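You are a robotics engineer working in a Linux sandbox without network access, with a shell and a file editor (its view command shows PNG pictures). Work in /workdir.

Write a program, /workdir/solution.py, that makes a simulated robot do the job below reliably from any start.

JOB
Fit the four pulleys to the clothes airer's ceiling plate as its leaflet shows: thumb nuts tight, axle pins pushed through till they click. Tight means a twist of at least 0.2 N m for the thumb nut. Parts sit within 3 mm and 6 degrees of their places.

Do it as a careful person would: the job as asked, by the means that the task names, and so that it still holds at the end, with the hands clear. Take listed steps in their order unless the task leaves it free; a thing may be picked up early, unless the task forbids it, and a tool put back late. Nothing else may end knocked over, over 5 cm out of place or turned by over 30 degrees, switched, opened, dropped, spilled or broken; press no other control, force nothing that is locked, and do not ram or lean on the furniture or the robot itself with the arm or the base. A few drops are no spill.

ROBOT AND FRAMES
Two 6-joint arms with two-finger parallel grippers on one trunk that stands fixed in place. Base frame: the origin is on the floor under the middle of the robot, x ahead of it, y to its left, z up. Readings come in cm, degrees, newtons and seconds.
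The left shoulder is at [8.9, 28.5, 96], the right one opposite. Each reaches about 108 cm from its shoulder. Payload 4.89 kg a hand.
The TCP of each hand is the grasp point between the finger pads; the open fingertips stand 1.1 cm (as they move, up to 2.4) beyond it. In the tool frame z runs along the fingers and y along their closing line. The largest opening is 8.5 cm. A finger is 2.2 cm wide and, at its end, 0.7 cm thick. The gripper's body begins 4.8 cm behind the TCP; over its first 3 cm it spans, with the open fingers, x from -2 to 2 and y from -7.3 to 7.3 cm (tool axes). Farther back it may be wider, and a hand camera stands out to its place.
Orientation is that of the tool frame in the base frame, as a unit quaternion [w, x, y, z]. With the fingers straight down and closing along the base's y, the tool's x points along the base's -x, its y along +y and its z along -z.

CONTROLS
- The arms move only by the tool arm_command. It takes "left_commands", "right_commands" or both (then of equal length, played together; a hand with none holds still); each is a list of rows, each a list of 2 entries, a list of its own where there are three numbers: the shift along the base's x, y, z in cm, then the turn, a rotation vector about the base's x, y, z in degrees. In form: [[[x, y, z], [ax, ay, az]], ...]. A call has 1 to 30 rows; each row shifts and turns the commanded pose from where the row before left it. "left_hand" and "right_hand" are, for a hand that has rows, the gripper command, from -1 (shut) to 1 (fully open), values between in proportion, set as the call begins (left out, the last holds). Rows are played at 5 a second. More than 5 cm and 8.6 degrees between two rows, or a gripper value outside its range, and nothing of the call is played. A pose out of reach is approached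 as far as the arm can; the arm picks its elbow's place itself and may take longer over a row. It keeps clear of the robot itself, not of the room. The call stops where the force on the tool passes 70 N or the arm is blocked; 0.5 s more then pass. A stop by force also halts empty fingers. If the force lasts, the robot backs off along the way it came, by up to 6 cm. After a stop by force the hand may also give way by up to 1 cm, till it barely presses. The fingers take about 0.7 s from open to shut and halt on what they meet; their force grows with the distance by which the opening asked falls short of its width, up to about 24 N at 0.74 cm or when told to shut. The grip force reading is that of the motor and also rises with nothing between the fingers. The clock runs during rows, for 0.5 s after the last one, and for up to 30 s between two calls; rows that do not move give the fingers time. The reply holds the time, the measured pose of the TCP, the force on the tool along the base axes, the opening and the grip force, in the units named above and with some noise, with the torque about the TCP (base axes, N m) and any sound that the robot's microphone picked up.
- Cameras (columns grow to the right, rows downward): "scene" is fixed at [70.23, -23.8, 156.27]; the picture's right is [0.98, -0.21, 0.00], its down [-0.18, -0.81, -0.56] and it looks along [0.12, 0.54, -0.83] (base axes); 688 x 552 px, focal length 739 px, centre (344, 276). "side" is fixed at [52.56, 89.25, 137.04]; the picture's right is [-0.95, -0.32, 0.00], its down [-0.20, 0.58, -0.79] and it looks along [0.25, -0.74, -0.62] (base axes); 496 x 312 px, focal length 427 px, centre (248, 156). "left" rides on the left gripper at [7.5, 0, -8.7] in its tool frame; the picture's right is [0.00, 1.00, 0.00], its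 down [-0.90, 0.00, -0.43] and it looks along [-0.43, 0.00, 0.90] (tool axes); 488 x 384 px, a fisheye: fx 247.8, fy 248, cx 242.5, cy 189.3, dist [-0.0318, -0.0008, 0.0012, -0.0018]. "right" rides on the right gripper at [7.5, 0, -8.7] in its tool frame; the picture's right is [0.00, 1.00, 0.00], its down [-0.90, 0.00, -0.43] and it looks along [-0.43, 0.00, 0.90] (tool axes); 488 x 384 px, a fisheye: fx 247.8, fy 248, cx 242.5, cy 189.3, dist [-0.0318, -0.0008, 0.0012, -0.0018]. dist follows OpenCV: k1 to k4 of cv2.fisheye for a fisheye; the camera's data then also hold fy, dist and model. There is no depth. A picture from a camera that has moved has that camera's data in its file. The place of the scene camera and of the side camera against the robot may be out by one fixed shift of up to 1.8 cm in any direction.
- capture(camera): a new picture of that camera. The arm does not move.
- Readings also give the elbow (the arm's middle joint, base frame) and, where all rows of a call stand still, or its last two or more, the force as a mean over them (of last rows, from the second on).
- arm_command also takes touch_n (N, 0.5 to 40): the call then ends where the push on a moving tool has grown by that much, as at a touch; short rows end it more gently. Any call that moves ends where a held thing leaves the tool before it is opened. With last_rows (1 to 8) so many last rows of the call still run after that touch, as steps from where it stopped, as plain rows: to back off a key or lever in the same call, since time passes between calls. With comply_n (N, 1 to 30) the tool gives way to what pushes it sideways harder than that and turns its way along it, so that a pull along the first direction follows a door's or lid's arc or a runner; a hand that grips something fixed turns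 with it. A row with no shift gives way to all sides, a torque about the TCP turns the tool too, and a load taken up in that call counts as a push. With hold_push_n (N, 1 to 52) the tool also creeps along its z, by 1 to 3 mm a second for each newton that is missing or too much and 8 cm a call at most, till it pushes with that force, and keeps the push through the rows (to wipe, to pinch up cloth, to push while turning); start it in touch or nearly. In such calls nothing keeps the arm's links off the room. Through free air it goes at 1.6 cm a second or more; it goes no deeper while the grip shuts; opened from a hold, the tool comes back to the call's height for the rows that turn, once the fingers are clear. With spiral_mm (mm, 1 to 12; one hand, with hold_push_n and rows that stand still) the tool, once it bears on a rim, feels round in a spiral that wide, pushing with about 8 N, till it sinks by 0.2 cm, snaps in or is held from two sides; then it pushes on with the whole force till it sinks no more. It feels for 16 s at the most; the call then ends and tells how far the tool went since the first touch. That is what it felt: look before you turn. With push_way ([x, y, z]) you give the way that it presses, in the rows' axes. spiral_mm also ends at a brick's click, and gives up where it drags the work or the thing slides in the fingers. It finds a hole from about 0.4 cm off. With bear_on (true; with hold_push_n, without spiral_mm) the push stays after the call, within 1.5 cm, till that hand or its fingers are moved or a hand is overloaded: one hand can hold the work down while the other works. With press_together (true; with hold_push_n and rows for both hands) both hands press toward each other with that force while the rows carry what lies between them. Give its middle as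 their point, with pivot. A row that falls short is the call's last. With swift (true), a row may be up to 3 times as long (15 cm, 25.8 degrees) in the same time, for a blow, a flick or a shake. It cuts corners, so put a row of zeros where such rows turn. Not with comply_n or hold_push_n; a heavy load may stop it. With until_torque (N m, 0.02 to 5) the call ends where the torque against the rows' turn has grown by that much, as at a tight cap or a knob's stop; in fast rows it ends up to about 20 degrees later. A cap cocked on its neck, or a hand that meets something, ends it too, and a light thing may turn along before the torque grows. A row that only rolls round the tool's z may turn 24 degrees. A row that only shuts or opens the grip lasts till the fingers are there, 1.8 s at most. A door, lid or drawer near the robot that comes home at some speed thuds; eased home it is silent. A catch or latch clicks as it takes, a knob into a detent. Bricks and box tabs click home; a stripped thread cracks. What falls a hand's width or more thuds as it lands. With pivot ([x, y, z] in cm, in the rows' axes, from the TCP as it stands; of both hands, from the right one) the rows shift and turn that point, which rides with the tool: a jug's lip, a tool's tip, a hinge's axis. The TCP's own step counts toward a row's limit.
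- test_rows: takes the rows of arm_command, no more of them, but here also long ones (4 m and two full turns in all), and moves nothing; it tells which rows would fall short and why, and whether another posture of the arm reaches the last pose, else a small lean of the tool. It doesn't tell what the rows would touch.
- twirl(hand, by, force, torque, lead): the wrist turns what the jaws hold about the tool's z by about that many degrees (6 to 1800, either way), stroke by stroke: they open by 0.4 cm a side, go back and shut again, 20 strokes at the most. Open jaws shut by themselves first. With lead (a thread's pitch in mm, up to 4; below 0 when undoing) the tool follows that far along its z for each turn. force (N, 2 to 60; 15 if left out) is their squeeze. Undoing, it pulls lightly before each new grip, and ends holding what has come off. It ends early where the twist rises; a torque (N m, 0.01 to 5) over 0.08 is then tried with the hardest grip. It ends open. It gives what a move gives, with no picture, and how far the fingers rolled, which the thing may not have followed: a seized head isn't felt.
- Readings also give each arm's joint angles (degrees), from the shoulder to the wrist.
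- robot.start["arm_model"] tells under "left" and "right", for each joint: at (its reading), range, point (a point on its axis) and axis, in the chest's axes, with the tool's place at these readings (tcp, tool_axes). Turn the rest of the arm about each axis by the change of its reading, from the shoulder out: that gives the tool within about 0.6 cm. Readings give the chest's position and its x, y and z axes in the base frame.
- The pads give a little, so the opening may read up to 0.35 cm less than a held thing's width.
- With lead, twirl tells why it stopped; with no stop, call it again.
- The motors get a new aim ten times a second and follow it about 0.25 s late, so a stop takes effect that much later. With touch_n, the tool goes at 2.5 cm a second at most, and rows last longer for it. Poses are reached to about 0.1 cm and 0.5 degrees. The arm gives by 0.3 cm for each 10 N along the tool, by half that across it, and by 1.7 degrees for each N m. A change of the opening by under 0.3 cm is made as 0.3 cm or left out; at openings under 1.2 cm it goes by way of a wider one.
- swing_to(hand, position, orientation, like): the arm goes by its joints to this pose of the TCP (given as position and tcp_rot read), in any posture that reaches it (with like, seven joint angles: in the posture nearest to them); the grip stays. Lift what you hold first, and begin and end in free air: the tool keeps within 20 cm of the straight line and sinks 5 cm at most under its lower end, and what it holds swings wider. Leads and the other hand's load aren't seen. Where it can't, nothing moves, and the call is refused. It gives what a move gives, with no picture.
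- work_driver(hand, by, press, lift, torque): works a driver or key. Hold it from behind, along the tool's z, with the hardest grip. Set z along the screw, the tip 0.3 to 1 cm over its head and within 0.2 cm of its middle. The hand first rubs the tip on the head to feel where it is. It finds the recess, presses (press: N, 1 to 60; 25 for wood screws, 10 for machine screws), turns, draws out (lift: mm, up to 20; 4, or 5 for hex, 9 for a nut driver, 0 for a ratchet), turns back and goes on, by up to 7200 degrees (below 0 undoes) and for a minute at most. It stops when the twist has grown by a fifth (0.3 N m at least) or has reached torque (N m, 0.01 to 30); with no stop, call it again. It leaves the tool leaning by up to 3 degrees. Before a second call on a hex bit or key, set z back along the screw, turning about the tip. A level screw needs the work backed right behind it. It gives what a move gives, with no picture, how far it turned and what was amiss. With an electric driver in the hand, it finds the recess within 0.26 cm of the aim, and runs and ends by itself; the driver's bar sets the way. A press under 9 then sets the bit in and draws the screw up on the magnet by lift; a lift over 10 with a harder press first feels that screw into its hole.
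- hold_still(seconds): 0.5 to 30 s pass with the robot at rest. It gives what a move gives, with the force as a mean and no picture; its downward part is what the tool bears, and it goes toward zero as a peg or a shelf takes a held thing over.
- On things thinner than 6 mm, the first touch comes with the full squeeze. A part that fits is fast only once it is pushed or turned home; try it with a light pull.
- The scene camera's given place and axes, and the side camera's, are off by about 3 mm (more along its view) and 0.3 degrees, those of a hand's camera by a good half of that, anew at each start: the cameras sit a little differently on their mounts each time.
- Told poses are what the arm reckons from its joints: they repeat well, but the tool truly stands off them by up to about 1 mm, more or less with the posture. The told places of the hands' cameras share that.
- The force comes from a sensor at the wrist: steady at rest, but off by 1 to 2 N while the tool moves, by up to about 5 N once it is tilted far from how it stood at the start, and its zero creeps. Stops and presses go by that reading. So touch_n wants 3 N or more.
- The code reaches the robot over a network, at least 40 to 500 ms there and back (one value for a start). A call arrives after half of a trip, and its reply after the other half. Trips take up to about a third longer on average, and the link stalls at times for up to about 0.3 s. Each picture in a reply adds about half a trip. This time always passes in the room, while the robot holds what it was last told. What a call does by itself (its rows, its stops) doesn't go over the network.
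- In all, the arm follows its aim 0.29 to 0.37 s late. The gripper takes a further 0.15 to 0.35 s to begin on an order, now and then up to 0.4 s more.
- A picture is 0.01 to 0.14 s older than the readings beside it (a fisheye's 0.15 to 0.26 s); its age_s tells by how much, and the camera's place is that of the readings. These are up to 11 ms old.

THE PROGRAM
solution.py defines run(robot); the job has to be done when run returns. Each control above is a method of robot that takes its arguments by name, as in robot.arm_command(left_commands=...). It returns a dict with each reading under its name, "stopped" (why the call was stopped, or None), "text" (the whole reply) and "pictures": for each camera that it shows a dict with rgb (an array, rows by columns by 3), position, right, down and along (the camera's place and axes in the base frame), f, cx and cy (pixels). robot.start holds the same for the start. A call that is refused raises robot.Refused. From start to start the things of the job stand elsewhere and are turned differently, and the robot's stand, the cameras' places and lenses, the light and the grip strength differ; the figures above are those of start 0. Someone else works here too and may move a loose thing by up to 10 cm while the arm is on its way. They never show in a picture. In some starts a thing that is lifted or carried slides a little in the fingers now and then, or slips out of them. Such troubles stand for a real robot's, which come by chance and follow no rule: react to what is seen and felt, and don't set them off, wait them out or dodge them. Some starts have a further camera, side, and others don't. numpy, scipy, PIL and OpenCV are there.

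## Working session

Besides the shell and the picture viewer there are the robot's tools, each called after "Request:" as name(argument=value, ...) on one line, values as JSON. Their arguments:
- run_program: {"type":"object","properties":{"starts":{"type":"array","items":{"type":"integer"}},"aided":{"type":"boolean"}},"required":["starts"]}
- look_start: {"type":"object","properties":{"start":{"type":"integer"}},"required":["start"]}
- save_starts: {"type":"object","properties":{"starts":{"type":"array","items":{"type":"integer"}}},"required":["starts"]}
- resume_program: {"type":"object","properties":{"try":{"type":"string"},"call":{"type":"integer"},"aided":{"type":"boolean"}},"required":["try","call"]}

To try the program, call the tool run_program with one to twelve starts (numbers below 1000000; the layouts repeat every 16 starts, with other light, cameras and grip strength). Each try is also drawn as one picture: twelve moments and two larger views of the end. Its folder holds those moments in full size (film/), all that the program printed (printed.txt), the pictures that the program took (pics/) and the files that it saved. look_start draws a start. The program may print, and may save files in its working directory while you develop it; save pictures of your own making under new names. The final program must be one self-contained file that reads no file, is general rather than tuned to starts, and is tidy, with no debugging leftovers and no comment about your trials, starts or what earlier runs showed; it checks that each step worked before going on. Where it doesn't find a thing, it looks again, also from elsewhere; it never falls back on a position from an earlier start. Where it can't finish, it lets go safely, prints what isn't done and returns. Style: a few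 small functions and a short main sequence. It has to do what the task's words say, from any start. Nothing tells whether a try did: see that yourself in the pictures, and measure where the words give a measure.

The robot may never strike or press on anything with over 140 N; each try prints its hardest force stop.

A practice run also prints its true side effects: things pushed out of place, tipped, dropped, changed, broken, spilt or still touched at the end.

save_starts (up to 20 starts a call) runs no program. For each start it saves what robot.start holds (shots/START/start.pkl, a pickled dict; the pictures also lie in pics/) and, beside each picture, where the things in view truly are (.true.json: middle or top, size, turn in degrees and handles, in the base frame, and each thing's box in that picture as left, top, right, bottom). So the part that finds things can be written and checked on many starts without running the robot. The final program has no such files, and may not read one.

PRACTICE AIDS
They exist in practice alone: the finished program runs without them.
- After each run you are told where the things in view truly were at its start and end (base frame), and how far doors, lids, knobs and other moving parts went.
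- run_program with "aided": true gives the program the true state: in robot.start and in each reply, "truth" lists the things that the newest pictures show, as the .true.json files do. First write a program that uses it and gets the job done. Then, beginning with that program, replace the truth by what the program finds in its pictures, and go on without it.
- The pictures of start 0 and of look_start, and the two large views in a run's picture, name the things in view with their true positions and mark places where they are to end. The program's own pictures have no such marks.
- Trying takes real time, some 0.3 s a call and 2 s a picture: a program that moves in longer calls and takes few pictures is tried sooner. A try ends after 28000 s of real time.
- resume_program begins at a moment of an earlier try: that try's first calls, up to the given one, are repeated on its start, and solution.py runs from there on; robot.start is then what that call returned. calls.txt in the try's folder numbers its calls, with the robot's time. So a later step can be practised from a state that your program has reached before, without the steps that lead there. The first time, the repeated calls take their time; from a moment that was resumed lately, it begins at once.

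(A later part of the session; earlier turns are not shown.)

```bash
cd /workdir; cat src/a_geom.py src/b_shapes.py src/c_vision.py
```

```text
"""Fit four pulleys to the airer's ceiling plate: yokes, thumb nuts, wheels, axle pins.

Lengths are in cm, angles in degrees, forces in N. A pose is a 4 x 4 matrix in the base frame.
"""
from contextlib import suppress
from dataclasses import dataclass
from functools import cached_property
from itertools import combinations, islice, product
from typing import Callable, NamedTuple

import cv2
import numpy as np
from numpy.linalg import inv, norm
from scipy.ndimage import map_coordinates
from scipy.optimize import least_squares
from scipy.spatial import ConvexHull
from scipy.spatial.transform import Rotation

X, Y, Z = np.eye(3)
DOWN = np.diag([-1.0, 1.0, -1.0])


# ---------------------------------------------------------------- geometry

def turn(vector):
    return cv2.Rodrigues(np.radians(np.asarray(vector, float)))[0]


def turn_of(rotation):
    return np.degrees(Rotation.from_matrix(rotation).as_rotvec())


def frame(position=(0, 0, 0), rotation=np.eye(3)):
    pose = np.eye(4)
    pose[:3, :3], pose[:3, 3] = rotation, position
    return pose


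def at(pose, points=(0, 0, 0)):
    return np.asarray(points, float) @ pose[:3, :3].T + pose[:3, 3]


def raised(pose, height):
    return frame(height * Z) @ pose


def spun(pose, vector):
    """The pose turned about its own axes."""
    return pose @ frame(rotation=turn(vector))


def heading(pose):
    return np.degrees(np.arctan2(pose[1, 0], pose[0, 0]))


def unit(vectors):
    return vectors / (norm(vectors, axis=-1, keepdims=True) + 1e-12)


def wrap(angle, period=360):
    return (angle + period / 2) % period - period / 2


# ---------------------------------------------------------------- outlines of the parts
# An outline has a row for each edge point: place, tangent, way to the brighter side, colour
# channel. It is given in the part's own frame, as seen from the point `eye` of that frame.

GREY, BLUE, BRASS, ORANGE = range(4)


def edge_rows(points, tangents, brighter, channel):
    columns = np.broadcast_arrays(points, tangents, brighter)
    return np.hstack([*columns, np.full((len(points), 1), channel)])


def line(start, end, brighter, count, channel=GREY):
    start, end = np.array(start, float), np.array(end, float)
    along = (np.arange(count)[:, None] + 0.5) / count
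    return edge_rows(start + along * (end - start), unit(end - start), brighter, channel)


def rectangle(x0, x1, half_width, z, x_count, y_count):
    w = half_width
    return np.vstack([line([x0, -w, z], [x1, -w, z], Y, x_count),
                      line([x0, w, z], [x1, w, z], -Y, x_count),
                      line([x0, -w, z], [x0, w, z], X, y_count),
                      line([x1, -w, z], [x1, w, z], -X, y_count)])


def circle(centre, axis, radius, count, channel=GREY):
    """The rim of a dark hole."""
    angle = (np.arange(count)[:, None] + 0.5) * 2 * np.pi / count
    out = np.cos(angle) * Y + np.sin(angle) * np.cross(axis, Y)
    return edge_rows(centre + radius * out, np.cross(axis, out), out, channel)


def drum(eye, axis, radius, half_length, channel):
    """The silhouette of a short cylinder about the origin."""
    ends = []
    for side in (-1, 1):
        rim = circle(side * half_length * axis, axis, radius, 40, channel)
        sight = unit(eye - rim[:, :3])
        mantle = (sight * rim[:, 6:9]).sum(1)
        rim[:, 6:9] = -rim[:, :3]
        ends.append(rim[((mantle > 0) != (side * sight @ axis > 0)) & (abs(mantle) > 0.05)])
    return np.vstack(ends)


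def rod(eye, radius, x0, x1, count, channel):
    """The two sides of a bright cylinder along x."""
    side = unit(np.cross(X, eye))
    return np.vstack([line(x0 * X + s * radius * side, x1 * X + s * radius * side, -s * side,
                           count, channel) for s in (-1, 1)])


def plate_outline(eye):
    """Origin: middle of the top face; x toward the studs."""
    holes = [circle(y * Y, Z, 0.435, 10) for y in (-14.1, 14.1)]
    return np.vstack([rectangle(-4.5, 4.5, 15.5, 0, 14, 36), *holes])


def yoke_outline(eye):
    """Origin: under the foot, midway between the cheeks; x toward the stud hole."""
    foot = np.vstack([line([1.2, -1.5, 0.3], [6, -1.5, 0.3], Y, 10),
                      line([1.2, 1.5, 0.3], [6, 1.5, 0.3], -Y, 10),
                      line([6.01, -1.5, 0.3], [6.01, 1.5, 0.3], -X, 8),
                      circle([4.6, 0, 0.3], Z, 0.32, 10)])
    seen = foot[:, 0] - 1.2 > 3.1 * (foot[:, 0] - eye[0]) / (eye[2] - 0.3)
    return np.vstack([foot[seen], rectangle(0.75, 1.05, 1.5, 3.4, 1, 6),
                      rectangle(-1.05, -0.75, 1.5, 3.4, 1, 6)])


def nut_outline(eye):
    """Origin: middle; z along the thread."""
    rim = circle(0.7 * Z, Z, 1.2, 24, BRASS)
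    rim[:, 6:9] *= -1
    return np.vstack([rim[rim[:, 6:9] @ unit(eye) > -0.3], circle(0.7 * Z, Z, 0.28, 12)])


def wheel_outline(eye):
    """Origin: middle; x along the bore."""
    rim = drum(eye, X, 1.8, 0.55, ORANGE)
    bore = circle(np.sign(eye[0]) * 0.62 * X, X, 0.32, 12)
    return np.vstack([rim[rim[:, 2] > -0.5], bore[:12 * int(abs(unit(eye)[0]) > 0.45)]])


def pin_outline(eye):
    """Origin: middle of the head; x toward the tip."""
    rows = [rod(eye, 0.28, 1.2, 3.1, 8, BLUE)]
    for x, radius, brighter in ((-0.35, 0.7, -X), (0.35, 0.7, X), (3.35, 0.2, -X)):
        rim = circle(x * X, X, radius, 20, BLUE)
        facing = rim[:, 6:9] @ unit(eye * [0, 1, 1]) > 0.5
        rim[:, 6:9] = brighter
        rows.append(rim[facing])
    return np.vstack(rows)


def outline_at(outline, pose, eye):
    rows = outline(at(inv(pose), eye))
    rotation = pose[:3, :3].T
    return np.hstack([at(pose, rows[:, :3]), rows[:, 3:6] @ rotation, rows[:, 6:9] @ rotation,
                      rows[:, 9:]])



# ---------------------------------------------------------------- bodies of the parts

class Solid(NamedTuple):
    """A box, or the cylinder that fills it along `axis` (0 for x, 2 for z)."""
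    low: tuple
    high: tuple
    axis: int = None

    def distance(self, points):
        half = np.subtract(self.high, self.low) / 2
        off = abs(points - self.low - half)
        if self.axis is not None:
            off[..., 1] = np.hypot(off[..., 1], off[..., 2 - self.axis])
        return (off - half).max(-1)

    def edges(self, sight):
        low, high = np.array(self.low), np.array(self.high)
        if self.axis is None:
            corners = np.array(list(product(*zip(low, high))))
            ends = [pair for pair in combinations(corners, 2) if (pair[0] != pair[1]).sum() == 1]
            rims = []
        else:
            axis, radius = np.eye(3)[self.axis], high[1]
            side = radius * unit(np.cross(axis, sight))
            ends = [(low * axis + s * side, high * axis + s * side) for s in (-1, 1)]
            rims = [circle(end * axis, axis, radius, int(radius * 25)) for end in (low, high)]
        return np.vstack(rims + [line(a, b, 0 * Z, int(norm(b - a) / 0.25)) for a, b in ends])


def cylinder(axis, radius, start, end):
    low, high = np.full(3, -radius), np.full(3, radius)
    low[axis], high[axis] = start, end
    return Solid(low, high, axis)


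def distance(solids, pose, points):
    local = at(inv(pose), points)
    return np.min([solid.distance(local) for solid in solids], axis=0)


SIGHTS = unit(np.random.default_rng(0).normal(size=(500, 3)))


@dataclass(eq=False)
class Part:
    name: str
    outline: Callable
    colour: int
    solids: list
    rings: list     # holes and bands that show on it: middle, axis, radius
    lies: list      # turns into the ways that it can rest; the first is as it is laid out
    height: float   # of its origin above the bench, as it is laid out
    period: int     # it looks the same again after this turn about the vertical; 0: after any
    merits: tuple   # that a match must have: of its outline when level, of its edges in any lie
    pinch: tuple    # the point between the finger pads
    spins: list     # turns of its frame after which the fingers can close along y
    home: tuple     # of its origin, in the frame of a fitted yoke
    rack: Solid = None

    @cached_property
    def hull(self):
        return np.vstack([solid.edges(unit(X + Y + Z))[::2, :3] for solid in self.solids])

    @cached_property
    def middle(self):
        return (self.hull.min(0) + self.hull.max(0)) / 2

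    @cached_property
    def edges(self):
        """For each of SIGHTS, the edges that show: place from the middle, tangent, and the side
        of the tangent on which the part lies (0: on both)."""
        def covered(points, start):
            rays = points[:, None] + np.arange(start, 6, 0.15)[:, None] * sight
            return distance(self.solids, frame(), rays).min(1) < -0.03

        table = []
        for sight in SIGHTS:
            rows = np.vstack([solid.edges(sight) for solid in self.solids]
                             + [circle(*ring, int(4 + 20 * ring[2])) for ring in self.rings])
            rows = rows[~covered(rows[:, :3], 0.1)]
            places, tangents = np.hsplit(rows[np.linspace(0, len(rows) - 1, 72).astype(int), :6], 2)
            aside = 0.22 * unit(np.cross(tangents, sight))
            sides = 1.0 * covered(places + aside, -6) - covered(places - aside, -6)
            table.append(np.c_[places - self.middle, tangents, sides])
        return np.float32(table)

    def resting(self, point, rotation):
        """The pose in which it rests on the point."""
        return frame(point - (self.hull @ rotation[2]).min() * Z, rotation)


YOKE = Part("yoke", yoke_outline, BLUE,
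            solids=[Solid((-1.05, -1.5, 0), (6, 1.5, 0.3)),
                    Solid((-1.05, -1.5, 0.25), (-0.75, 1.5, 3.4)),
                    Solid((0.75, -1.5, 0.25), (1.05, 1.5, 3.4))],
            rings=[([x, 0, z], Z, 0.3) for x in (2.2, 4.6) for z in (0, 0.3)]
            + [([x, 0, 2.56], X, 0.33) for x in (-1.05, 1.05)],
            lies=[0 * X, 90 * X, -90 * X, -90 * Y, 146 * Y], height=0.0, period=360, merits=(1.45, 0.62),
            pinch=(0, 0, 2.0), spins=[0 * Z, 90 * Z], home=(0, 0, 0))
NUT = Part("thumb nut", nut_outline, BRASS,
           solids=[cylinder(2, 1.26, -0.3, 0.7), cylinder(2, 0.7, -0.7, -0.25)],
           rings=[(z * Z, Z, 0.28) for z in (-0.7, 0.7)],
           lies=[0 * Y, 90 * Y, -90 * Y, 180 * Y], height=0.7, period=0, merits=(1.35, 0.88),
           pinch=(0, 0, 0.3), spins=np.outer(range(0, 360, 10), Z), home=(4.6, 0, 1.6))
WHEEL = Part("wheel", wheel_outline, ORANGE,
             solids=[cylinder(0, 1.85, -0.63, 0.63)],
             rings=[(x * X, X, 0.32) for x in (-0.63, 0.63)],
             lies=[0 * Y, 90 * Y], height=2.4, period=180, merits=(1.3, 0.74),
             pinch=(0, 0, 0), spins=np.outer(range(0, 360, 20), X), home=(0, 0, 2.5),
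             rack=Solid((-2.5, -2.5, -2.4), (2.5, 2.5, -0.9)))
PIN = Part("axle pin", pin_outline, BLUE,
           solids=[cylinder(0, 0.69, -0.7, 0.7), cylinder(0, 0.28, 0.65, 3.4)],
           rings=[(x * X, X, 0.7) for x in (-0.35, 0.35)],
           lies=[0 * Y, -40 * Y], height=1.5, period=360, merits=(1.35, 0.63),
           pinch=(-0.3, 0, 0.13), spins=np.outer(range(0, 360, 20), X), home=(-1.75, 0, 2.56),
           rack=Solid((-1, -2.5, -1.5), (3.4, 2.5, -0.7)))
PARTS = YOKE, NUT, WHEEL, PIN
PLATE = Solid((-4.5, -15.5, -0.4), (4.5, 15.5, 0))
STUD = Solid((4.3, -0.3, 0), (4.9, 0.3, 1.5))   # in the frame of its yoke
STATIONS = 10.8, 3.6, -3.6, -10.8   # along the plate, from the robot's left to its right

# ---------------------------------------------------------------- vision

def blur(image, sigma):
    return cv2.GaussianBlur(image, (0, 0), sigma)


class View:
    """A fisheye picture of a hand's camera. `gap` is how much shows between the fingers, and
    `mount` corrects the camera's told pose."""

    def __init__(self, picture, gap, mount):
        u, _, v = np.linalg.svd(np.array([picture[k] for k in ("right", "down", "along")]).T)
        self.told = frame(picture["position"], u @ v)
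        self.focal = np.array([picture["f"], picture["fy"]])
        self.centre = np.array([picture["cx"], picture["cy"]])
        self.distortion = np.r_[picture["dist"][::-1], 1]
        self.gap = gap
        self.correct(mount)
        rgb = picture["rgb"].astype(np.float32)
        rgb /= np.median((rgb / (rgb.mean(2, keepdims=True) + 1e-3))[20:200, 80:-80], axis=(0, 1)) * 100
        r, g, b = np.moveaxis(rgb, 2, 0)
        self.rgb = rgb
        self.channels = np.array([rgb.mean(2), b, np.clip(2 * g - r - 1.2 * b, 0, None),
                                  np.clip(np.minimum(r - 1.5 * g, 2 * (g - b)), 0, None)])

    def correct(self, mount):
        self.pose = self.told @ frame(mount[:3], turn(mount[3:]))
        self.eye = at(self.pose)

    def pixels(self, points):
        q = (points - self.eye) @ self.pose[:3, :3]
        across = np.hypot(q[..., 0], q[..., 1]) + 1e-9
        angle = np.arctan2(across, q[..., 2])
        scale = angle * np.polyval(self.distortion, angle ** 2) / across
        return q[..., :2] * scale[..., None] * self.focal + self.centre

    def shows(self, pixels):
        """Which pixels lie in the picture and clear of the gripper."""
        u, v = np.moveaxis((pixels - self.centre) / self.focal, -1, 0)
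        between = (abs(u) < 0.035 * self.gap) & (v < 0.52)
        return (np.hypot(u, v) < 0.94) & (v > -0.74) & ((v < 0.08) | between)

    def sample(self, channel, pixels):
        index = np.broadcast_arrays(channel, pixels[..., 1], pixels[..., 0])
        return map_coordinates(self.channels, index, order=1, mode="nearest")

    def lookup(self, image, pixels):
        values = cv2.remap(image, np.float32(pixels), None, cv2.INTER_LINEAR)
        return np.atleast_3d(values) * self.shows(pixels)[..., None]

    def layers(self, colour):
        """For each pixel: the edge's direction (cosine and sine of twice its angle), the way in
        which it gets more like the colour (steel, brass, the wheels' plastic), and how like it is."""
        def ramp(values, none, full):
            return np.clip((values - none) / (full - none), 0, 1)

        r, g, b = np.moveaxis(blur(self.rgb, 0.7) + 0.02, 2, 0)
        tint = {BLUE: ramp(b / r, 0.9, 0.98) * ramp(b / np.percentile(g[20:200, 80:-80], 25), 1.25, 1.6),
                BRASS: ramp(b / g, 0.65, 0.5) * ramp(g / r, 0.55, 0.62) * ramp(g / r, 0.98, 0.9),
                ORANGE: ramp(g / r, 0.62, 0.55) * ramp(b / g, 0.95, 0.85)}[colour]
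        tint = blur(tint, 1.5)
        rise = np.dstack(np.gradient(tint)[::-1])
        dy, dx = np.gradient(blur(np.sqrt(self.rgb), 0.7), axis=(0, 1))
        grain = np.dstack([(dx * dx - dy * dy).sum(2), (2 * dx * dy).sum(2)])
        return np.dstack([grain / ((dx * dx + dy * dy).sum(2, keepdims=True) + 0.04 ** 2),
                          rise / np.sqrt((rise ** 2).sum(2, keepdims=True) + 0.1 ** 2), tint])

    def slopes(self, channel, grid):
        """Directions of a channel's edges on a level grid of points, weak edges shorter."""
        pixels = self.pixels(grid).astype(np.float32)
        top = cv2.remap(self.channels[channel], pixels, None, cv2.INTER_LINEAR)
        slope = np.array(np.gradient(blur(top, 0.7)))
        return slope / np.sqrt((slope ** 2).sum(0) + 0.05 ** 2) * self.shows(pixels)


def scan(view, outline, centre, reach, yaws, step, count=1):
    """The best matches (score, pose) of a level part within `reach` of `centre`."""
    cells = int(reach / step)
    margin = int(norm(outline(20 * Z - 5 * X)[:, :2], axis=1).max() / step * 1.3) + 2
    ticks = np.arange(-cells - margin, cells + margin + 1) * step
    plane = np.dstack([*np.meshgrid(ticks, ticks, indexing="ij"), np.zeros((len(ticks),) * 2)])
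    size, fields = 2 * cells + 1, {}
    scores = np.zeros((len(yaws), size, size), np.float32)
    for score, yaw in zip(scores, yaws):
        rows = outline_at(outline, frame(rotation=turn(yaw * Z)), view.eye - centre)
        for row in rows:
            level = round(row[2] / step) * step if reach > 5 else round(row[2], 1)
            key = int(row[9]), level
            if key not in fields:
                fields[key] = view.slopes(key[0], plane + centre + level * Z)
            sight = view.eye - centre - row[:3]
            tangent, brighter = (w[:2] - sight[:2] * w[2] / sight[2] for w in (row[3:6], row[6:9]))
            normal = unit(tangent[::-1] * [1, -1])
            normal *= np.sign(normal @ brighter) / len(rows)
            i, j = np.round(row[:2] / step).astype(int) + margin
            along_x, along_y = fields[key][:, i:i + size, j:j + size]
            score += float(normal[0]) * along_x + float(normal[1]) * along_y
    best, matches = scores.max(0), []
    for _ in range(count):
        i, j = np.unravel_index(best.argmax(), best.shape)
        place = centre + np.array([i - cells, j - cells, 0]) * step
        matches.append((best[i, j], frame(place, turn(yaws[scores[:, i, j].argmax()] * Z))))
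        cv2.circle(best, (int(j), int(i)), int(2.2 / step), -1, -1)
    return matches


def find_edges(view, rows, window):
    """For each visible outline point: the row, the edge's pixel, its normal, whether it is there."""
    rows = rows[view.shows(view.pixels(rows[:, :3]))]
    pixel = view.pixels(rows[:, :3])
    tangent, brighter = (view.pixels(rows[:, :3] + 0.01 * rows[:, k:k + 3]) - pixel for k in (3, 6))
    normal = unit(tangent[:, ::-1] * [1, -1])
    normal *= np.sign((normal * brighter).sum(1))[:, None]
    offsets = np.arange(-window - 0.75, window + 0.8, 0.25)
    path = pixel[:, None] + offsets[:, None] * normal[:, None]
    values = np.mean([view.sample(rows[:, 9:], path + s * unit(tangent)[:, None])
                      for s in (-0.7, 0, 0.7)], axis=0)
    rise = values[:, 6:] - values[:, :-6]
    strength = rise.max(1)
    weight = np.clip(rise - 0.7 * strength[:, None], 0, None) + 1e-9
    weight *= abs(np.arange(rise.shape[1]) - rise.argmax(1)[:, None]) < 6
    offset = weight @ offsets[3:-3] / weight.sum(1)
    found = (strength > 0.06) & (abs(offset) < window - 0.2)
    return rows, pixel + offset[:, None] * normal, normal, found


def refine(views, outline, pose, freedom, mount=None, windows=(4, 2.5, 2)):
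    """Fit the pose to the edges in the views. `freedom` is how far it may shift and turn along its
    own axes. A given `mount` is fitted too, in place. Gives the pose and the share of edges met."""
    spread = np.r_[freedom, [] if mount is None else [0.2] * 3 + [0.3] * 3]
    change = np.zeros(len(spread))

    def moved(change):
        step = change * spread
        if mount is not None:
            mount[:] = step[6:]
            for view in views:
                view.correct(mount)
        return pose @ frame(step[:3], turn(step[3:6]))

    def misses(change):
        placed = moved(change)
        return np.concatenate([((view.pixels(at(placed, points)) - pixels) * normals).sum(1)
                               for view, points, pixels, normals in seen])

    for window in windows:
        placed, seen, total = moved(change), [], 0
        for view in views:
            rows, pixels, normals, found = find_edges(view, outline_at(outline, placed, view.eye), window)
            seen.append((view, at(inv(placed), rows[found, :3]), pixels[found], normals[found]))
            total += len(rows)
        change = least_squares(lambda c: np.r_[misses(c), 0.4 * c], change, loss="soft_l1",
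                               f_scale=0.4).x
    return moved(change), (abs(misses(change)) < 0.9).sum() / max(total, 16)



def likeness(views, images, part, rotations, middles):
    """How well the part's edges and colour meet the views' in each of many poses."""
    score = 0
    for view, image in zip(views, images):
        sights = np.einsum("nji,nj->ni", rotations, view.eye - middles)
        rows = part.edges[(sights @ SIGHTS.T).argmax(1)]
        points, tangents = (rows[..., k:k + 3] @ rotations.transpose(0, 2, 1) for k in (0, 3))
        pixels = view.pixels(points + middles[:, None])
        ahead = view.pixels(points + middles[:, None] + 0.05 * tangents)
        u, v = np.moveaxis(unit(ahead - pixels), 2, 0)
        cosine, sine, rise_u, rise_v, tint = np.moveaxis(view.lookup(image, pixels), 2, 0)
        score += (cosine * (v * v - u * u) - 2 * sine * u * v + 0.3 * tint
                  + 0.6 * rows[..., 6] * (rise_v * u - rise_u * v)).mean(1)
    return score / len(views)


def search(views, part, seeds, level, others):
    """The best match (score, pose) of a part in any lie, near the seeds and off the `others`."""
    def jiggled(rotations, vectors):
        return Rotation.from_rotvec(vectors.reshape(-1, 3)).as_matrix() @ rotations

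    def lowest(rotations):
        return (rotations[:, 2] @ (part.hull - part.middle).T).min(1)

    def scored(rotations, middles):
        sunk = np.clip(level - 0.1 - middles[:, 2] - lowest(rotations), 0, None)
        known = (norm(middles[:, None] - np.reshape(others, (-1, 3)), axis=2) < 1.2).any(1)
        return likeness(views, images, part, rotations, middles) - 3 * sunk - known

    random, count, size = np.random.default_rng(), 30000, np.ptp(part.hull, axis=0).max()
    layers = [view.layers(part.colour) for view in views]
    patches = [blur(layer[..., 4], 3) * (1 - blur(layer[..., 4], 5 * size)) for layer in layers]
    weights = np.prod([view.lookup(patch, view.pixels(seeds[None])) + 0.03
                       for view, patch in zip(views, patches)], axis=0).ravel()
    rotations = random.choice([turn(lie) for lie in part.lies[:1] + part.lies], count)
    rotations = jiggled(rotations, np.outer(random.uniform(0, 2 * np.pi, count), Z))
    rotations = jiggled(rotations, random.normal(size=(count, 3)) * random.uniform(0, 0.5, (count, 1)))
    middles = random.choice(seeds, count, p=weights / weights.sum())
    middles += random.normal(size=(count, 3)) * size / 8
    middles[:, 2] = level - lowest(rotations) + abs(random.normal(size=count)) * 0.7
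    for step, keep in zip(np.geomspace(0.45, 0.025, 12), np.geomspace(600, 5, 12).astype(int)):
        images = [blur(layer, 7 * step + 0.3) for layer in layers]
        best = np.argsort(-scored(rotations, middles))[:keep]
        for _ in range(2):
            brood = max(8, 1200 // keep)
            noise = random.normal(size=(2, brood, keep, 3)) * random.uniform(0.2, 1, (2, brood, keep, 1))
            noise[:, 0] = 0
            rotations = jiggled(np.tile(rotations[best], (brood, 1, 1)), noise[0] * 2 * step / size)
            middles = (middles[best] + noise[1] * step).reshape(-1, 3)
            scores = scored(rotations, middles)
            best = scores.reshape(brood, keep).argmax(0) * keep + np.arange(keep)
        rotations, middles, scores = rotations[best], middles[best], scores[best]
    best = scores.argmax()
    return scores[best], frame(middles[best], rotations[best]) @ frame(-part.middle)
```

```bash
cd /workdir; grep -n "" runs/021_start322/log.txt | sed -n '/STEP set wheel/,$p' | cut -c1-200 | head -120
```

```text
126:  335.4 # 189 STEP set wheel 1
127:  338.5 # 191   spot wheel [80.67 40.23 74.38] 8.09 1.77
128:  344.8 # 195 take wheel [80.67 40.23 76.08] 8.09 [ 0. -0.  0.] [ 0.05 -0.02  0.04] [ 0.9  0.7 -0.5]
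129:  346.7 # 196   width 3.72 3.69
130:  346.7 # 197    TRUE gripped wheel [ 0.03 -0.02  0.02] yaw -0.09 tilt 90 [72.5, 76.3]
131:  348.6 # 198 carry 0 0 0 0 0 0 0
132:  350.1 # 199 INJECT drop wheel [80.52 38.39 77.27]
133:  354.9 # 202 SETBACK set wheel 1 the part slipped out of the fingers (injected)
134:  354.9 # 202 STEP set wheel 1
135:  368.0 # 210 search wheel [80.53 38.42 80.32] 8 3 1.22 [81.98 40.5  74.13] [-1.   -0.   -0.03]
136:  383.3 # 216 search wheel [81.98 40.5  74.13] 2.50 3 0.99 [81.99 40.51 74.09] [-1.    0.01 -0.04]
137:  383.3 # 216 move left [81.99 40.52 74.09] [-1.    0.01 -0.04] to [89.99 34.52 72.61] [-1.  0.  0.] 0.66 [-0.02  1.84  0.  ]
138:  400.5 # 221 take wheel [81.56 40.94 76.04] -40.39 [-1.01  0.86  0.  ] [0.   0.06 0.02] [1.6 0.6 0.2]
139:  402.8 # 222   width 3.80 3.68
140:  402.8 # 223    TRUE gripped wheel [-0.11  0.03 -0.04] yaw -42.77 tilt 1 [73.5, 74.9]
141:  404.6 # 224 carry 2 2 2 2 2 2 1
142:  424.1 # 235 search wheel [89.98 34.52 72.61] 8 3 1.44 [89.97 34.43 72.65] [-1.   -0.03 -0.05]
143:  438.5 # 241 search wheel [89.97 34.43 72.65] 2.50 3 1.44 [89.94 34.45 72.65] [-1.    0.    0.05]
144:  438.5 # 241 move left [89.94 34.44 72.65] [-1.    0.    0.05] to [89.94 34.44 72.61] [-1.  0.  0.] 0.66 [-0.03  2.84  0.  ]
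145:  450.9 # 244 take wheel [89.96 34.47 74.6 ] -32.99 [-0.8   0.52  0.  ] [ 0.05  0.   -0.05] [ 1.2  1.  -0.1]
146:  452.6 # 245   width 3.72 3.68
147:  452.6 # 246    TRUE gripped wheel [-0.05 -0.01 -0.07] yaw -26.55 tilt 0 [72.0, 73.3]
148:  454.5 # 247 carry 0 0 0 0 0 0
149:  473.0 # 258 search wheel [89.93 34.44 72.61] 8 3 1.45 [89.93 34.42 72.65] [-1.    0.01  0.05]
150:  488.1 # 264 search wheel [89.93 34.42 72.65] 2.50 3 1.46 [89.97 34.42 72.63] [-1.    0.02  0.05]
151:  488.1 # 264 move left [89.97 34.41 72.63] [-1.    0.02  0.05] to [89.97 34.41 72.61] [-1.  0.  0.] 0.66 [-0.03  3.    0.  ]
152:  502.5 # 267 take wheel [89.97 34.41 74.58] -32.64 [ 0.15 -0.1   0.  ] [ 0.02 -0.05 -0.01] [ 1.2  0.3 -0.5]
153:  504.2 # 268   width 3.80 3.68
154:  504.2 # 269    TRUE gripped wheel [-0.07 -0.03 -0.05] yaw -15.78 tilt 0 [72.0, 73.3]
155:  506.1 # 270 carry 0 0 0 0 0 0
156:  524.7 # 281 search wheel [89.96 34.41 72.61] 8 3 1.44 [89.89 34.35 72.63] [-1.   -0.06 -0.01]
157:  540.4 # 287 search wheel [89.89 34.35 72.63] 2.50 3 1.44 [89.88 34.38 72.6 ] [-1.    0.03  0.03]
158:  540.4 # 287 move left [89.89 34.37 72.6 ] [-1.    0.03  0.03] to [89.89 34.37 72.61] [-1.  0.  0.] 0.66 [-0.03  2.52  0.  ]
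159:  556.5 # 292 take wheel [89.89 34.37 74.55] -13.89 [-0.1   0.02  0.  ] [0.   0.08 0.06] [ 1.4  0.5 -0.9]
160:  558.8 # 293   width 3.72 3.69
161:  558.8 # 294    TRUE gripped wheel [-0.1  -0.04  0.01] yaw 4.18 tilt 0 [72.0, 73.3]
162:  560.7 # 295 carry 0 0 0 0
163:  579.2 # 306 search wheel [89.88 34.37 72.61] 8 3 1.44 [89.95 34.32 72.61] [-1.   -0.01  0.05]
164:  594.6 # 312 search wheel [89.95 34.32 72.61] 2.50 3 1.44 [89.94 34.33 72.64] [-1.    0.    0.04]
165:  594.6 # 312 move left [89.94 34.33 72.64] [-1.    0.    0.04] to [89.94 34.33 72.61] [-1.  0.  0.] 0.66 [-0.03  2.24  0.  ]
166:  608.9 # 315 take wheel [89.95 34.35 74.59] -33.24 [-0.57  0.37  0.  ] [ 0.04  0.07 -0.06] [ 2.   0.9 -0.2]
167:  610.6 # 316   width 3.80 3.68
168:  610.6 # 317    TRUE gripped wheel [-0.06  0.02  0.01] yaw 52.17 tilt 0 [72.0, 73.3]
169:  612.4 # 318 carry 0 0 0 0 0 0
170:  631.1 # 329 search wheel [89.93 34.33 72.61] 8 3 1.44 [89.99 34.29 72.61] [-1.   -0.01  0.04]
171:  646.4 # 335 search wheel [89.99 34.29 72.61] 2.50 3 1.45 [90.   34.28 72.62] [-1.    0.01  0.05]
172:  646.4 # 335 move left [90.   34.27 72.62] [-1.    0.01  0.05] to [90.   34.27 72.61] [-1.  0.  0.] 0.66 [-0.03  2.82  0.  ]
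173:  663.4 # 340 take wheel [90.01 34.29 74.57] -31.53 [-0.53  0.33  0.  ] [ 0.05  0.07 -0.01] [1.4 0.7 0.3]
174:  665.9 # 341   width 3.72 3.68
175:  665.9 # 342    TRUE gripped wheel [-0.09 -0.   -0.07] yaw 79.99 tilt 0 [72.0, 73.3]
176:  667.7 # 343 carry 0 0 0 0 0 0
177:  676.7 # 348 SETBACK set wheel 1 the wheel does not come to lie as it should
178:  676.7 # 348 STEP set wheel 1
179:  689.5 # 356 search wheel [90.   34.27 72.61] 8 3 1.44 [90.04 34.23 72.59] [-1.   -0.04  0.  ]
180:  704.8 # 362 search wheel [90.04 34.23 72.59] 2.50 3 1.45 [90.02 34.24 72.63] [-1.    0.01  0.05]
181:  704.8 # 362 move left [90.03 34.23 72.63] [-1.    0.01  0.05] to [90.03 34.23 72.61] [-1.  0.  0.] 0.66 [-0.03  2.61  0.  ]
182:  718.0 # 365 take wheel [90.04 34.25 74.58] -30.15 [-0.52  0.3   0.  ] [ 0.05 -0.01 -0.01] [ 1.5  0.9 -1. ]
183:  720.4 # 366   width 3.80 3.68
184:  720.4 # 367    TRUE gripped wheel [-0.07  0.01 -0.06] yaw -68.95 tilt 0 [72.0, 73.3]
185:  722.2 # 368 carry 0 0 0 0 0
186:  740.5 # 379 search wheel [90.02 34.23 72.61] 8 3 1.44 [90.04 34.15 72.66] [-1.   -0.    0.05]
187:  755.9 # 385 search wheel [90.04 34.15 72.66] 2.50 3 1.46 [90.05 34.15 72.62] [-1.    0.01  0.04]
188:  755.9 # 385 move left [90.05 34.15 72.62] [-1.    0.01  0.04] to [90.05 34.15 72.61] [-1.  0.  0.] 0.66 [-0.03  2.21  0.  ]
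189:  769.7 # 388 take wheel [90.06 34.16 74.57] -32.02 [-0.29  0.18  0.  ] [ 0.01 -0.02  0.08] [ 0.8  1.2 -0.2]
190:  772.0 # 389   width 3.76 3.68
191:  772.0 # 390    TRUE gripped wheel [-0.08  0.03 -0.07] yaw -41.14 tilt 0 [72.0, 73.3]
192:  773.9 # 391 carry 0 0 0 0 0 0
193:  792.5 # 402 search wheel [90.04 34.15 72.61] 8 3 1.44 [90.03 34.11 72.66] [-1.   -0.    0.05]
194:  807.9 # 408 search wheel [90.03 34.11 72.66] 2.50 3 1.45 [90.03 34.12 72.63] [-1.    0.    0.03]
195:  807.9 # 408 move left [90.03 34.12 72.63] [-1.    0.    0.03] to [90.03 34.12 72.61] [-1.  0.  0.] 0.66 [-0.02  1.55  0.  ]
196:  824.3 # 413 take wheel [90.04 34.13 74.58] -32.71 [-0.34  0.22  0.  ] [ 0.05 -0.03 -0.06] [0.9 0.6 0.4]
197:  826.8 # 414   width 3.80 3.68
198:  826.8 # 415    TRUE gripped wheel [-0.07 -0.04 -0.02] yaw -1.66 tilt 0 [72.0, 73.3]
199:  828.6 # 416 carry 0 0 0 0 0 0
200:  847.3 # 427 search wheel [90.03 34.12 72.61] 8 3 1.43 [90.07 34.09 72.61] [-1.    0.    0.05]
201:  862.2 # 433 search wheel [90.07 34.09 72.61] 2.50 3 1.44 [90.05 34.08 72.62] [-1.    0.01  0.04]
202:  862.2 # 433 move left [90.06 34.07 72.62] [-1.    0.01  0.04] to [90.06 34.07 72.61] [-1.  0.  0.] 0.66 [-0.03  2.5   0.  ]
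203:  875.6 # 436 take wheel [90.07 34.08 74.57] -32.53 [-0.36  0.23  0.  ] [-0.01  0.01 -0.01] [ 1.3 -0.1 -1.5]
204:  877.5 # 437   width 3.76 3.68
205:  877.5 # 438    TRUE gripped wheel [-0.08 -0.01 -0.06] yaw 27.15 tilt 0 [72.0, 73.3]
206:  879.4 # 439 carry 0 0 0 0 0 0
207:  897.9 # 450 search wheel [90.05 34.07 72.61] 8 3 1.46 [90.12 34.06 72.64] [-1.   -0.01  0.05]
208:  913.2 # 456 search wheel [90.12 34.06 72.64] 2.50 3 1.44 [90.12 34.08 72.62] [-1.    0.01  0.04]
209:  913.2 # 456 move left [90.13 34.07 72.62] [-1.    0.01  0.04] to [90.13 34.07 72.61] [-1.  0.  0.] 0.66 [-0.03  2.3   0.  ]
210:  926.9 # 459 take wheel [90.13 34.07 74.57] -34.75 [-0.01  0.01  0.  ] [ 0.   -0.01 -0.01] [ 0.9  1.3 -1.4]
211:  929.4 # 460   width 3.80 3.68
212:  929.4 # 461    TRUE gripped wheel [-0.08  0.01 -0.04] yaw 53.16 tilt 0 [72.0, 73.3]
213:  931.2 # 462 carry 0 0 0 0 0 0
214:  949.8 # 473 search wheel [90.12 34.07 72.61] 8 3 1.45 [90.12 34.03 72.64] [-1.    0.02  0.03]
215:  965.2 # 479 search wheel [90.12 34.03 72.64] 2.50 3 1.45 [90.1  34.06 72.64] [-1.    0.01  0.04]
216:  965.2 # 479 move left [90.1  34.05 72.64] [-1.    0.01  0.04] to [90.1  34.05 72.61] [-1.  0.  0.] 0.66 [-0.03  2.56  0.  ]
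217:  979.0 # 482 take wheel [90.11 34.06 74.59] -32.25 [-0.31  0.2   0.  ] [-0.04 -0.01  0.02] [ 0.8  0.7 -0.8]
218:  981.3 # 483   width 3.76 3.68
219:  981.3 # 484    TRUE gripped wheel [-0.06  0.06 -0.02] yaw -86.64 tilt 0 [72.0, 73.3]
220:  983.2 # 485 carry 0 0 0 0 0 0
221:  992.3 # 490 SETBACK set wheel 1 the wheel does not come to lie as it should
222:  992.3 # 490 STEP set wheel 1
223: 1004.9 # 498 search wheel [90.09 34.05 72.61] 8 3 1.45 [90.17 34.05 72.63] [-1.    0.    0.05]
224: 1020.3 # 504 search wheel [90.17 34.05 72.63] 2.50 3 1.44 [90.15 34.03 72.65] [-1.   -0.02  0.05]
225: 1020.3 # 504 move left [90.16 34.02 72.65] [-1.   -0.02  0.05] to [90.16 34.02 72.61] [-1.  0.  0.] 0.66 [-0.03  2.65  0.  ]
226: 1036.9 # 509 take wheel [90.56 33.58 74.6 ] -50.60 [-0.6   0.73  0.  ] [-0.   -0.   -0.06] [ 1.4  0.5 -0.1]
227: 1039.5 # 510   width 3.76 3.69
228: 1039.5 # 511    TRUE gripped wheel [-0.05  0.01 -0.09] yaw -22.88 tilt 0 [72.0, 73.3]
229: 1041.3 # 512 carry 0 0 0 0 0 0 0 0
230: 1060.3 # 523 search wheel [90.15 34.02 72.61] 8 3 1.45 [90.14 33.93 72.61] [-1.   -0.01  0.05]
231: 1075.5 # 529 search wheel [90.14 33.93 72.61] 2.50 3 1.45 [90.14 33.93 72.65] [-1.    0.01  0.05]
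232: 1075.5 # 529 move left [90.14 33.92 72.65] [-1.    0.01  0.05] to [90.14 33.92 72.61] [-1.  0.  0.] 0.66 [-0.03  2.68  0.  ]
233: 1089.4 # 532 take wheel [90.15 33.94 74.6 ] -33.21 [-0.52  0.34  0.  ] [ 0.02  0.   -0.01] [ 1.3  0.8 -0.4]
234: 1091.2 # 533   width 3.80 3.68
235: 1091.2 # 534    TRUE gripped wheel [-0.05 -0.06 -0.02] yaw 4.40 tilt 0 [72.0, 73.3]
236: 1093.1 # 535 carry 0 0 0 0 0 0
237: 1111.8 # 546 search wheel [90.13 33.92 72.61] 8 3 1.44 [90.14 33.96 72.62] [-1.    0.02  0.03]
238: 1127.3 # 552 search wheel [90.14 33.96 72.62] 2.50 3 1.45 [90.12 33.95 72.64] [-1.   -0.01  0.05]
239: 1127.3 # 552 move left [90.13 33.94 72.64] [-1.   -0.01  0.05] to [90.13 33.94 72.61] [-1.  0.  0.] 0.66 [-0.03  2.7   0.  ]
240: 1142.1 # 555 take wheel [90.53 33.49 74.59] -50.15 [-0.29  0.35  0.  ] [-0.04 -0.01  0.01] [ 1.4  0.4 -1.3]
241: 1144.0 # 556   width 3.76 3.69
242: 1144.0 # 557    TRUE gripped wheel [-0.06 -0.    0.02] yaw 51.72 tilt 0 [72.0, 73.3]
243: 1145.8 # 558 carry 0 0 0 0 0 0 0 0
244: 1164.8 # 569 search wheel [90.12 33.94 72.61] 8 3 1.44 [90.22 34.   72.63] [-1.    0.01  0.05]
245: 1181.2 # 575 search wheel [90.22 34.   72.63] 2.50 3 1.45 [90.2  34.02 72.67] [-1.    0.01  0.05]
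```

```bash
cd /workdir; cat dev/off.py; cat dev/u2.py; cat dev/sub.py; ls runs/021_start322 | head -20; grep -n "move\|take" runs/020_start306/log.txt | cut -c1-200 | sed -n 1,40p
```

```text
"""offline helpers: the program's functions + recorded runs"""
import glob,json,pickle,time,sys,re,os
for f in sorted(glob.glob('/workdir/src/[a-g]_*.py')): exec(compile(open(f).read(),f,'exec'))
np.set_printoptions(suppress=True,linewidth=200,precision=2)
LG=[]
def log(*a): LG.append(a)
def truth(*a,**k): pass
def picture(run,n,cam='left'):
    p=json.load(open(f'/workdir/runs/{run}/pics/{n:03d}_{cam}.json')); p['rgb']=cv2.imread(f'/workdir/runs/{run}/pics/{n:03d}_{cam}.png')[:,:,::-1]; return p
def pic_numbers(run): return sorted(int(os.path.basename(f).split('_')[0]) for f in glob.glob(f'/workdir/runs/{run}/pics/*_left.png'))
def calib(run):
    l=[l for l in open(f'/workdir/runs/{run}/log.txt') if 'calibrated' in l][0].split('calibrated')[1]
    v=[float(x) for x in re.findall(r'-?\d+\.\d*',l)]
    return frame(v[:3],turn(v[3]*Z)),np.array(v[5:11])
def layout(st):
    T={}
    for f in glob.glob(f'/workdir/shots/{st%16}/pics/*.true.json'):
        t=json.load(open(f)); t=t['things'] if isinstance(t,dict) else t
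        for x in t: T[tuple(x['centre'])]=x
    return list(T.values())
def tpose(t):
    c=np.array(t['centre']); n=t['name']
    if 'plate' in n: return frame([c[0],c[1],72.4],turn((t['yaw']+90)*Z))
    R=turn((t['yaw']+90)*Z)
    if 'yoke' in n: return frame(c-1.7*Z-2.475*R[:,0],R)
    if 'nut' in n: return frame(c)
    if 'wheel' in n: return frame(c,R)
    if 'pin' in n: return frame(c-1.37*R[:,0],R)
def crop(img,px,r=50,k=2):
    M=np.float32([[k,0,k*(r-px[0])+(k-1)/2],[0,k,k*(r-px[1])+(k-1)/2]])
    return cv2.warpAffine(np.ascontiguousarray(img),M,(int(2*r*k),int(2*r*k)),flags=cv2.INTER_CUBIC)
def sheet(tiles,cols,name='s'):
    while len(tiles)%cols: tiles.append(np.zeros_like(tiles[0]))
    cv2.imwrite(f'/workdir/v/{name}.png',np.vstack([np.hstack(tiles[i:i+cols]) for i in range(0,len(tiles),cols)])[:,:,::-1])
class Rb: pass
def arms(st):
    rb=Rb(); rb.start=pickle.load(open(f'/workdir/shots/{st%16}/start.pkl','rb')); return Arm(rb,'left'),Arm(rb,'right')
def true_bench(st):
    T=layout(st); b=Bench(); b.plate=tpose([t for t in T if 'plate' in t['name']][0])
    if st%16==5: b.plate=spun(b.plate,180*Z) if b.plate[0,0]>0 else b.plate
    elif b.plate[0,0]<0: b.plate=spun(b.plate,180*Z)
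    for part in PARTS:
        b.loose[part]=[tpose(t) for t in T if part.name in t['name']]
        if part is PIN:
            p=min(b.loose[part],key=lambda p:p[1,3]); b.loose[part].append(frame(-5*p[:3,1]*np.sign(p[1,1]))@p)
        b.laid_out[part]=list(b.loose[part])
    return b
from off import *
for st in range(int(sys.argv[1]),16,2):
    L,R=arms(st); b=true_bench(st); out=[]; t00=time.time()
    for part in PARTS:
        for station in STATIONS:
            goal=before_cheek(b,station) if part is PIN else b.home(part,station); t0=time.time()
            poses=sorted(b.loose[part],key=lambda p:norm(at(p)-at(goal)))
            for pose in poses:
                g=plan_grip(L,b,part,pose,goal)
                if g: break
            if g:
                y,l=yaw_and_lean(g.tool); y2,_=yaw_and_lean(goal@inv(g.held)); o=at(g.held,part.pinch)
                s='%d/%d>%d'%(y,round(norm(l)),y2)+('' if abs(o[0])<.01 else 'o')+('' if abs(o[2]-1.7)<.01 else 's')+('x' if g.width<2.2 and part is YOKE else '')
            else:
                pose=poses[0]; places=list(islice(free_places(L,b,part,pose,goal),200))
                for arm in (L,R):
                    m=plan_move(arm,b,part,pose,places)
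                    if m: break
                s='MOVE(%s %s %s)'%(at(pose)[:2].round(),arm.hand,m and (round(norm(yaw_and_lean(m[0].tool)[1])),at(m[1]).round(1)))
            if time.time()-t0>2: s+='[%.0fs]'%(time.time()-t0)
            out.append(s); b.forget(part,pose); b.lost=None; b.fitted.add((part,station))
        out.append('|')
    print(st,' '.join(out),round(time.time()-t00),flush=True)
def sub(f,a,b):
    f='/workdir/src/'+f; s=open(f).read(); assert s.count(a)==1,(f,a,s.count(a)); open(f,'w').write(s.replace(a,b))
def between(f,a,b,new):
    f='/workdir/src/'+f; s=open(f).read(); assert s.count(a)==1,(f,a,s.count(a)); i=s.index(a); j=s.index(b,i+1) if b else len(s); open(f,'w').write(s[:i]+new+s[j:])
calls.txt
film
film.png
log.txt
pics
printed.txt
solution.py
states.pkl
29:   38.5 #  23 take yoke [93.42 27.02 75.7 ] -9.49 [ 0. -0.  0.] [ 0.04  0.06 -0.05] [-0.2 -0.3  0.5]
39:   88.0 #  47 take yoke [89.87 27.82 75.7 ] -8.18 [ 0. -0.  0.] [-0.01  0.02  0.  ] [0.  0.3 0.9]
57:  114.3 #  68 take yoke [96.56 17.51 75.67] 13.03 [ 2.25 -9.74  0.  ] [-0.04  0.03  0.01] [-0.2  0.4  0.8]
70:  135.7 #  83 take yoke [92.37 12.51 75.69] 3.66 [ 0.32 -4.99  0.  ] [-0.04 -0.05 -0.04] [-0.4  1.1  0.4]
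83:  155.6 #  97 take yoke [94.66  4.22 75.64] 8.42 [  2.2  -14.84   0.  ] [-0.04 -0.07  0.  ] [0.2 0.6 0.1]
99:  177.6 # 113 take thumb nut [74.39 16.9  74.7 ] -19.96 [ 0. -0.  0.] [-0.02  0.03 -0.03] [-0.4  0.4  0.3]
133:  298.1 # 163 take thumb nut [62.03 13.37 74.7 ] -30.05 [ 0. -0.  0.] [0.01 0.02 0.03] [-0.4  0.2  0.7]
167:  424.5 # 216 take thumb nut [72.36 -0.09 74.7 ] -30.01 [ 0. -0.  0.] [0.11 0.02 0.01] [ 0.3 -0.1  0.6]
199:  555.6 # 265 take thumb nut [96.27 -2.13 74.79] -24.83 [-10.5  -22.69   0.  ] [-0.05 -0.01  0.08] [0.6 0.7 0. ]
257:  782.8 # 384 take wheel [80.69 40.32 76.1 ] 7.38 [ 0. -0.  0.] [0.03 0.   0.01] [0.3 1.  0.4]
279:  852.0 # 424 take wheel [80.6  40.38 76.1 ] 7.10 [ 0. -0.  0.] [0.01 0.02 0.  ] [ 0.6  1.  -0.5]
311:  924.4 # 459 move left [81.89 40.54 74.16] [-1.    0.   -0.02] to [73.89 32.54 72.63] [-1.  0.  0.] -0.46 [ 0.01  1.11 -0.  ]
312:  942.3 # 463 take wheel [81.46 40.96 76.11] -44.22 [-0.01  0.01  0.  ] [0.05 0.   0.05] [-0.3  0.7 -0.1]
318:  980.9 # 483 move left [74.01 32.54 72.7 ] [-1.    0.    0.05] to [74.01 32.54 73.85] [0. 0. 1.] -135.46 [ 43.73 -44.45   0.  ]
319:  996.9 # 488 take wheel [74.16 32.3  74.72] 125.03 [20.6  14.16 -0.  ] [-0.03  0.01  0.  ] [ 0.3  1.6 -0.7]
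326: 1055.3 # 515 take wheel [74.3  32.38 75.55] 47.37 [ 0. -0.  0.] [-0.   -0.08  0.06] [ 0.5  1.1 -0.3]
339: 1077.6 # 530 take wheel [75.81 39.69 76.1 ] 6.90 [ 0. -0.  0.] [-0.02 -0.01  0.03] [ 0.6  1.2 -0.4]
352: 1101.2 # 546 take wheel [70.77 39.06 76.1 ] 8.23 [ 0. -0.  0.] [0.03 0.02 0.  ] [0.8 1.2 0.2]
367: 1131.1 # 566 take wheel [85.58 41.01 76.1 ] 8.88 [ 0. -0.  0.] [-0.02  0.    0.03] [ 0.4  1.  -0.1]
389: 1204.5 # 607 take wheel [85.63 40.98 76.1 ] 8.90 [ 0. -0.  0.] [ 0.01  0.01 -0.01] [ 1.   1.3 -0.3]
406: 1253.9 # 636 take axle pin [66.43 25.07 75.33] 0.53 [ 0. -0.  0.] [ 0.03 -0.03 -0.04] [ 0.   1.7 -0.5]
434: 1313.7 # 677 take axle pin [66.51 20.1  75.33] 0.77 [ 0. -0.  0.] [-0.03  0.04 -0.01] [ 0.3  1.9 -0.2]
465: 1400.8 # 730 take axle pin [66.52 15.21 75.33] 1.17 [ 0. -0.  0.] [-0.01 -0.05  0.08] [ 0.5  2.3 -0.5]
515: 1560.0 # 821 take axle pin [66.51 10.24 75.33] 0.52 [ 0. -0.  0.] [-0.01 -0.07  0.1 ] [0.3 1.9 0.1]
```

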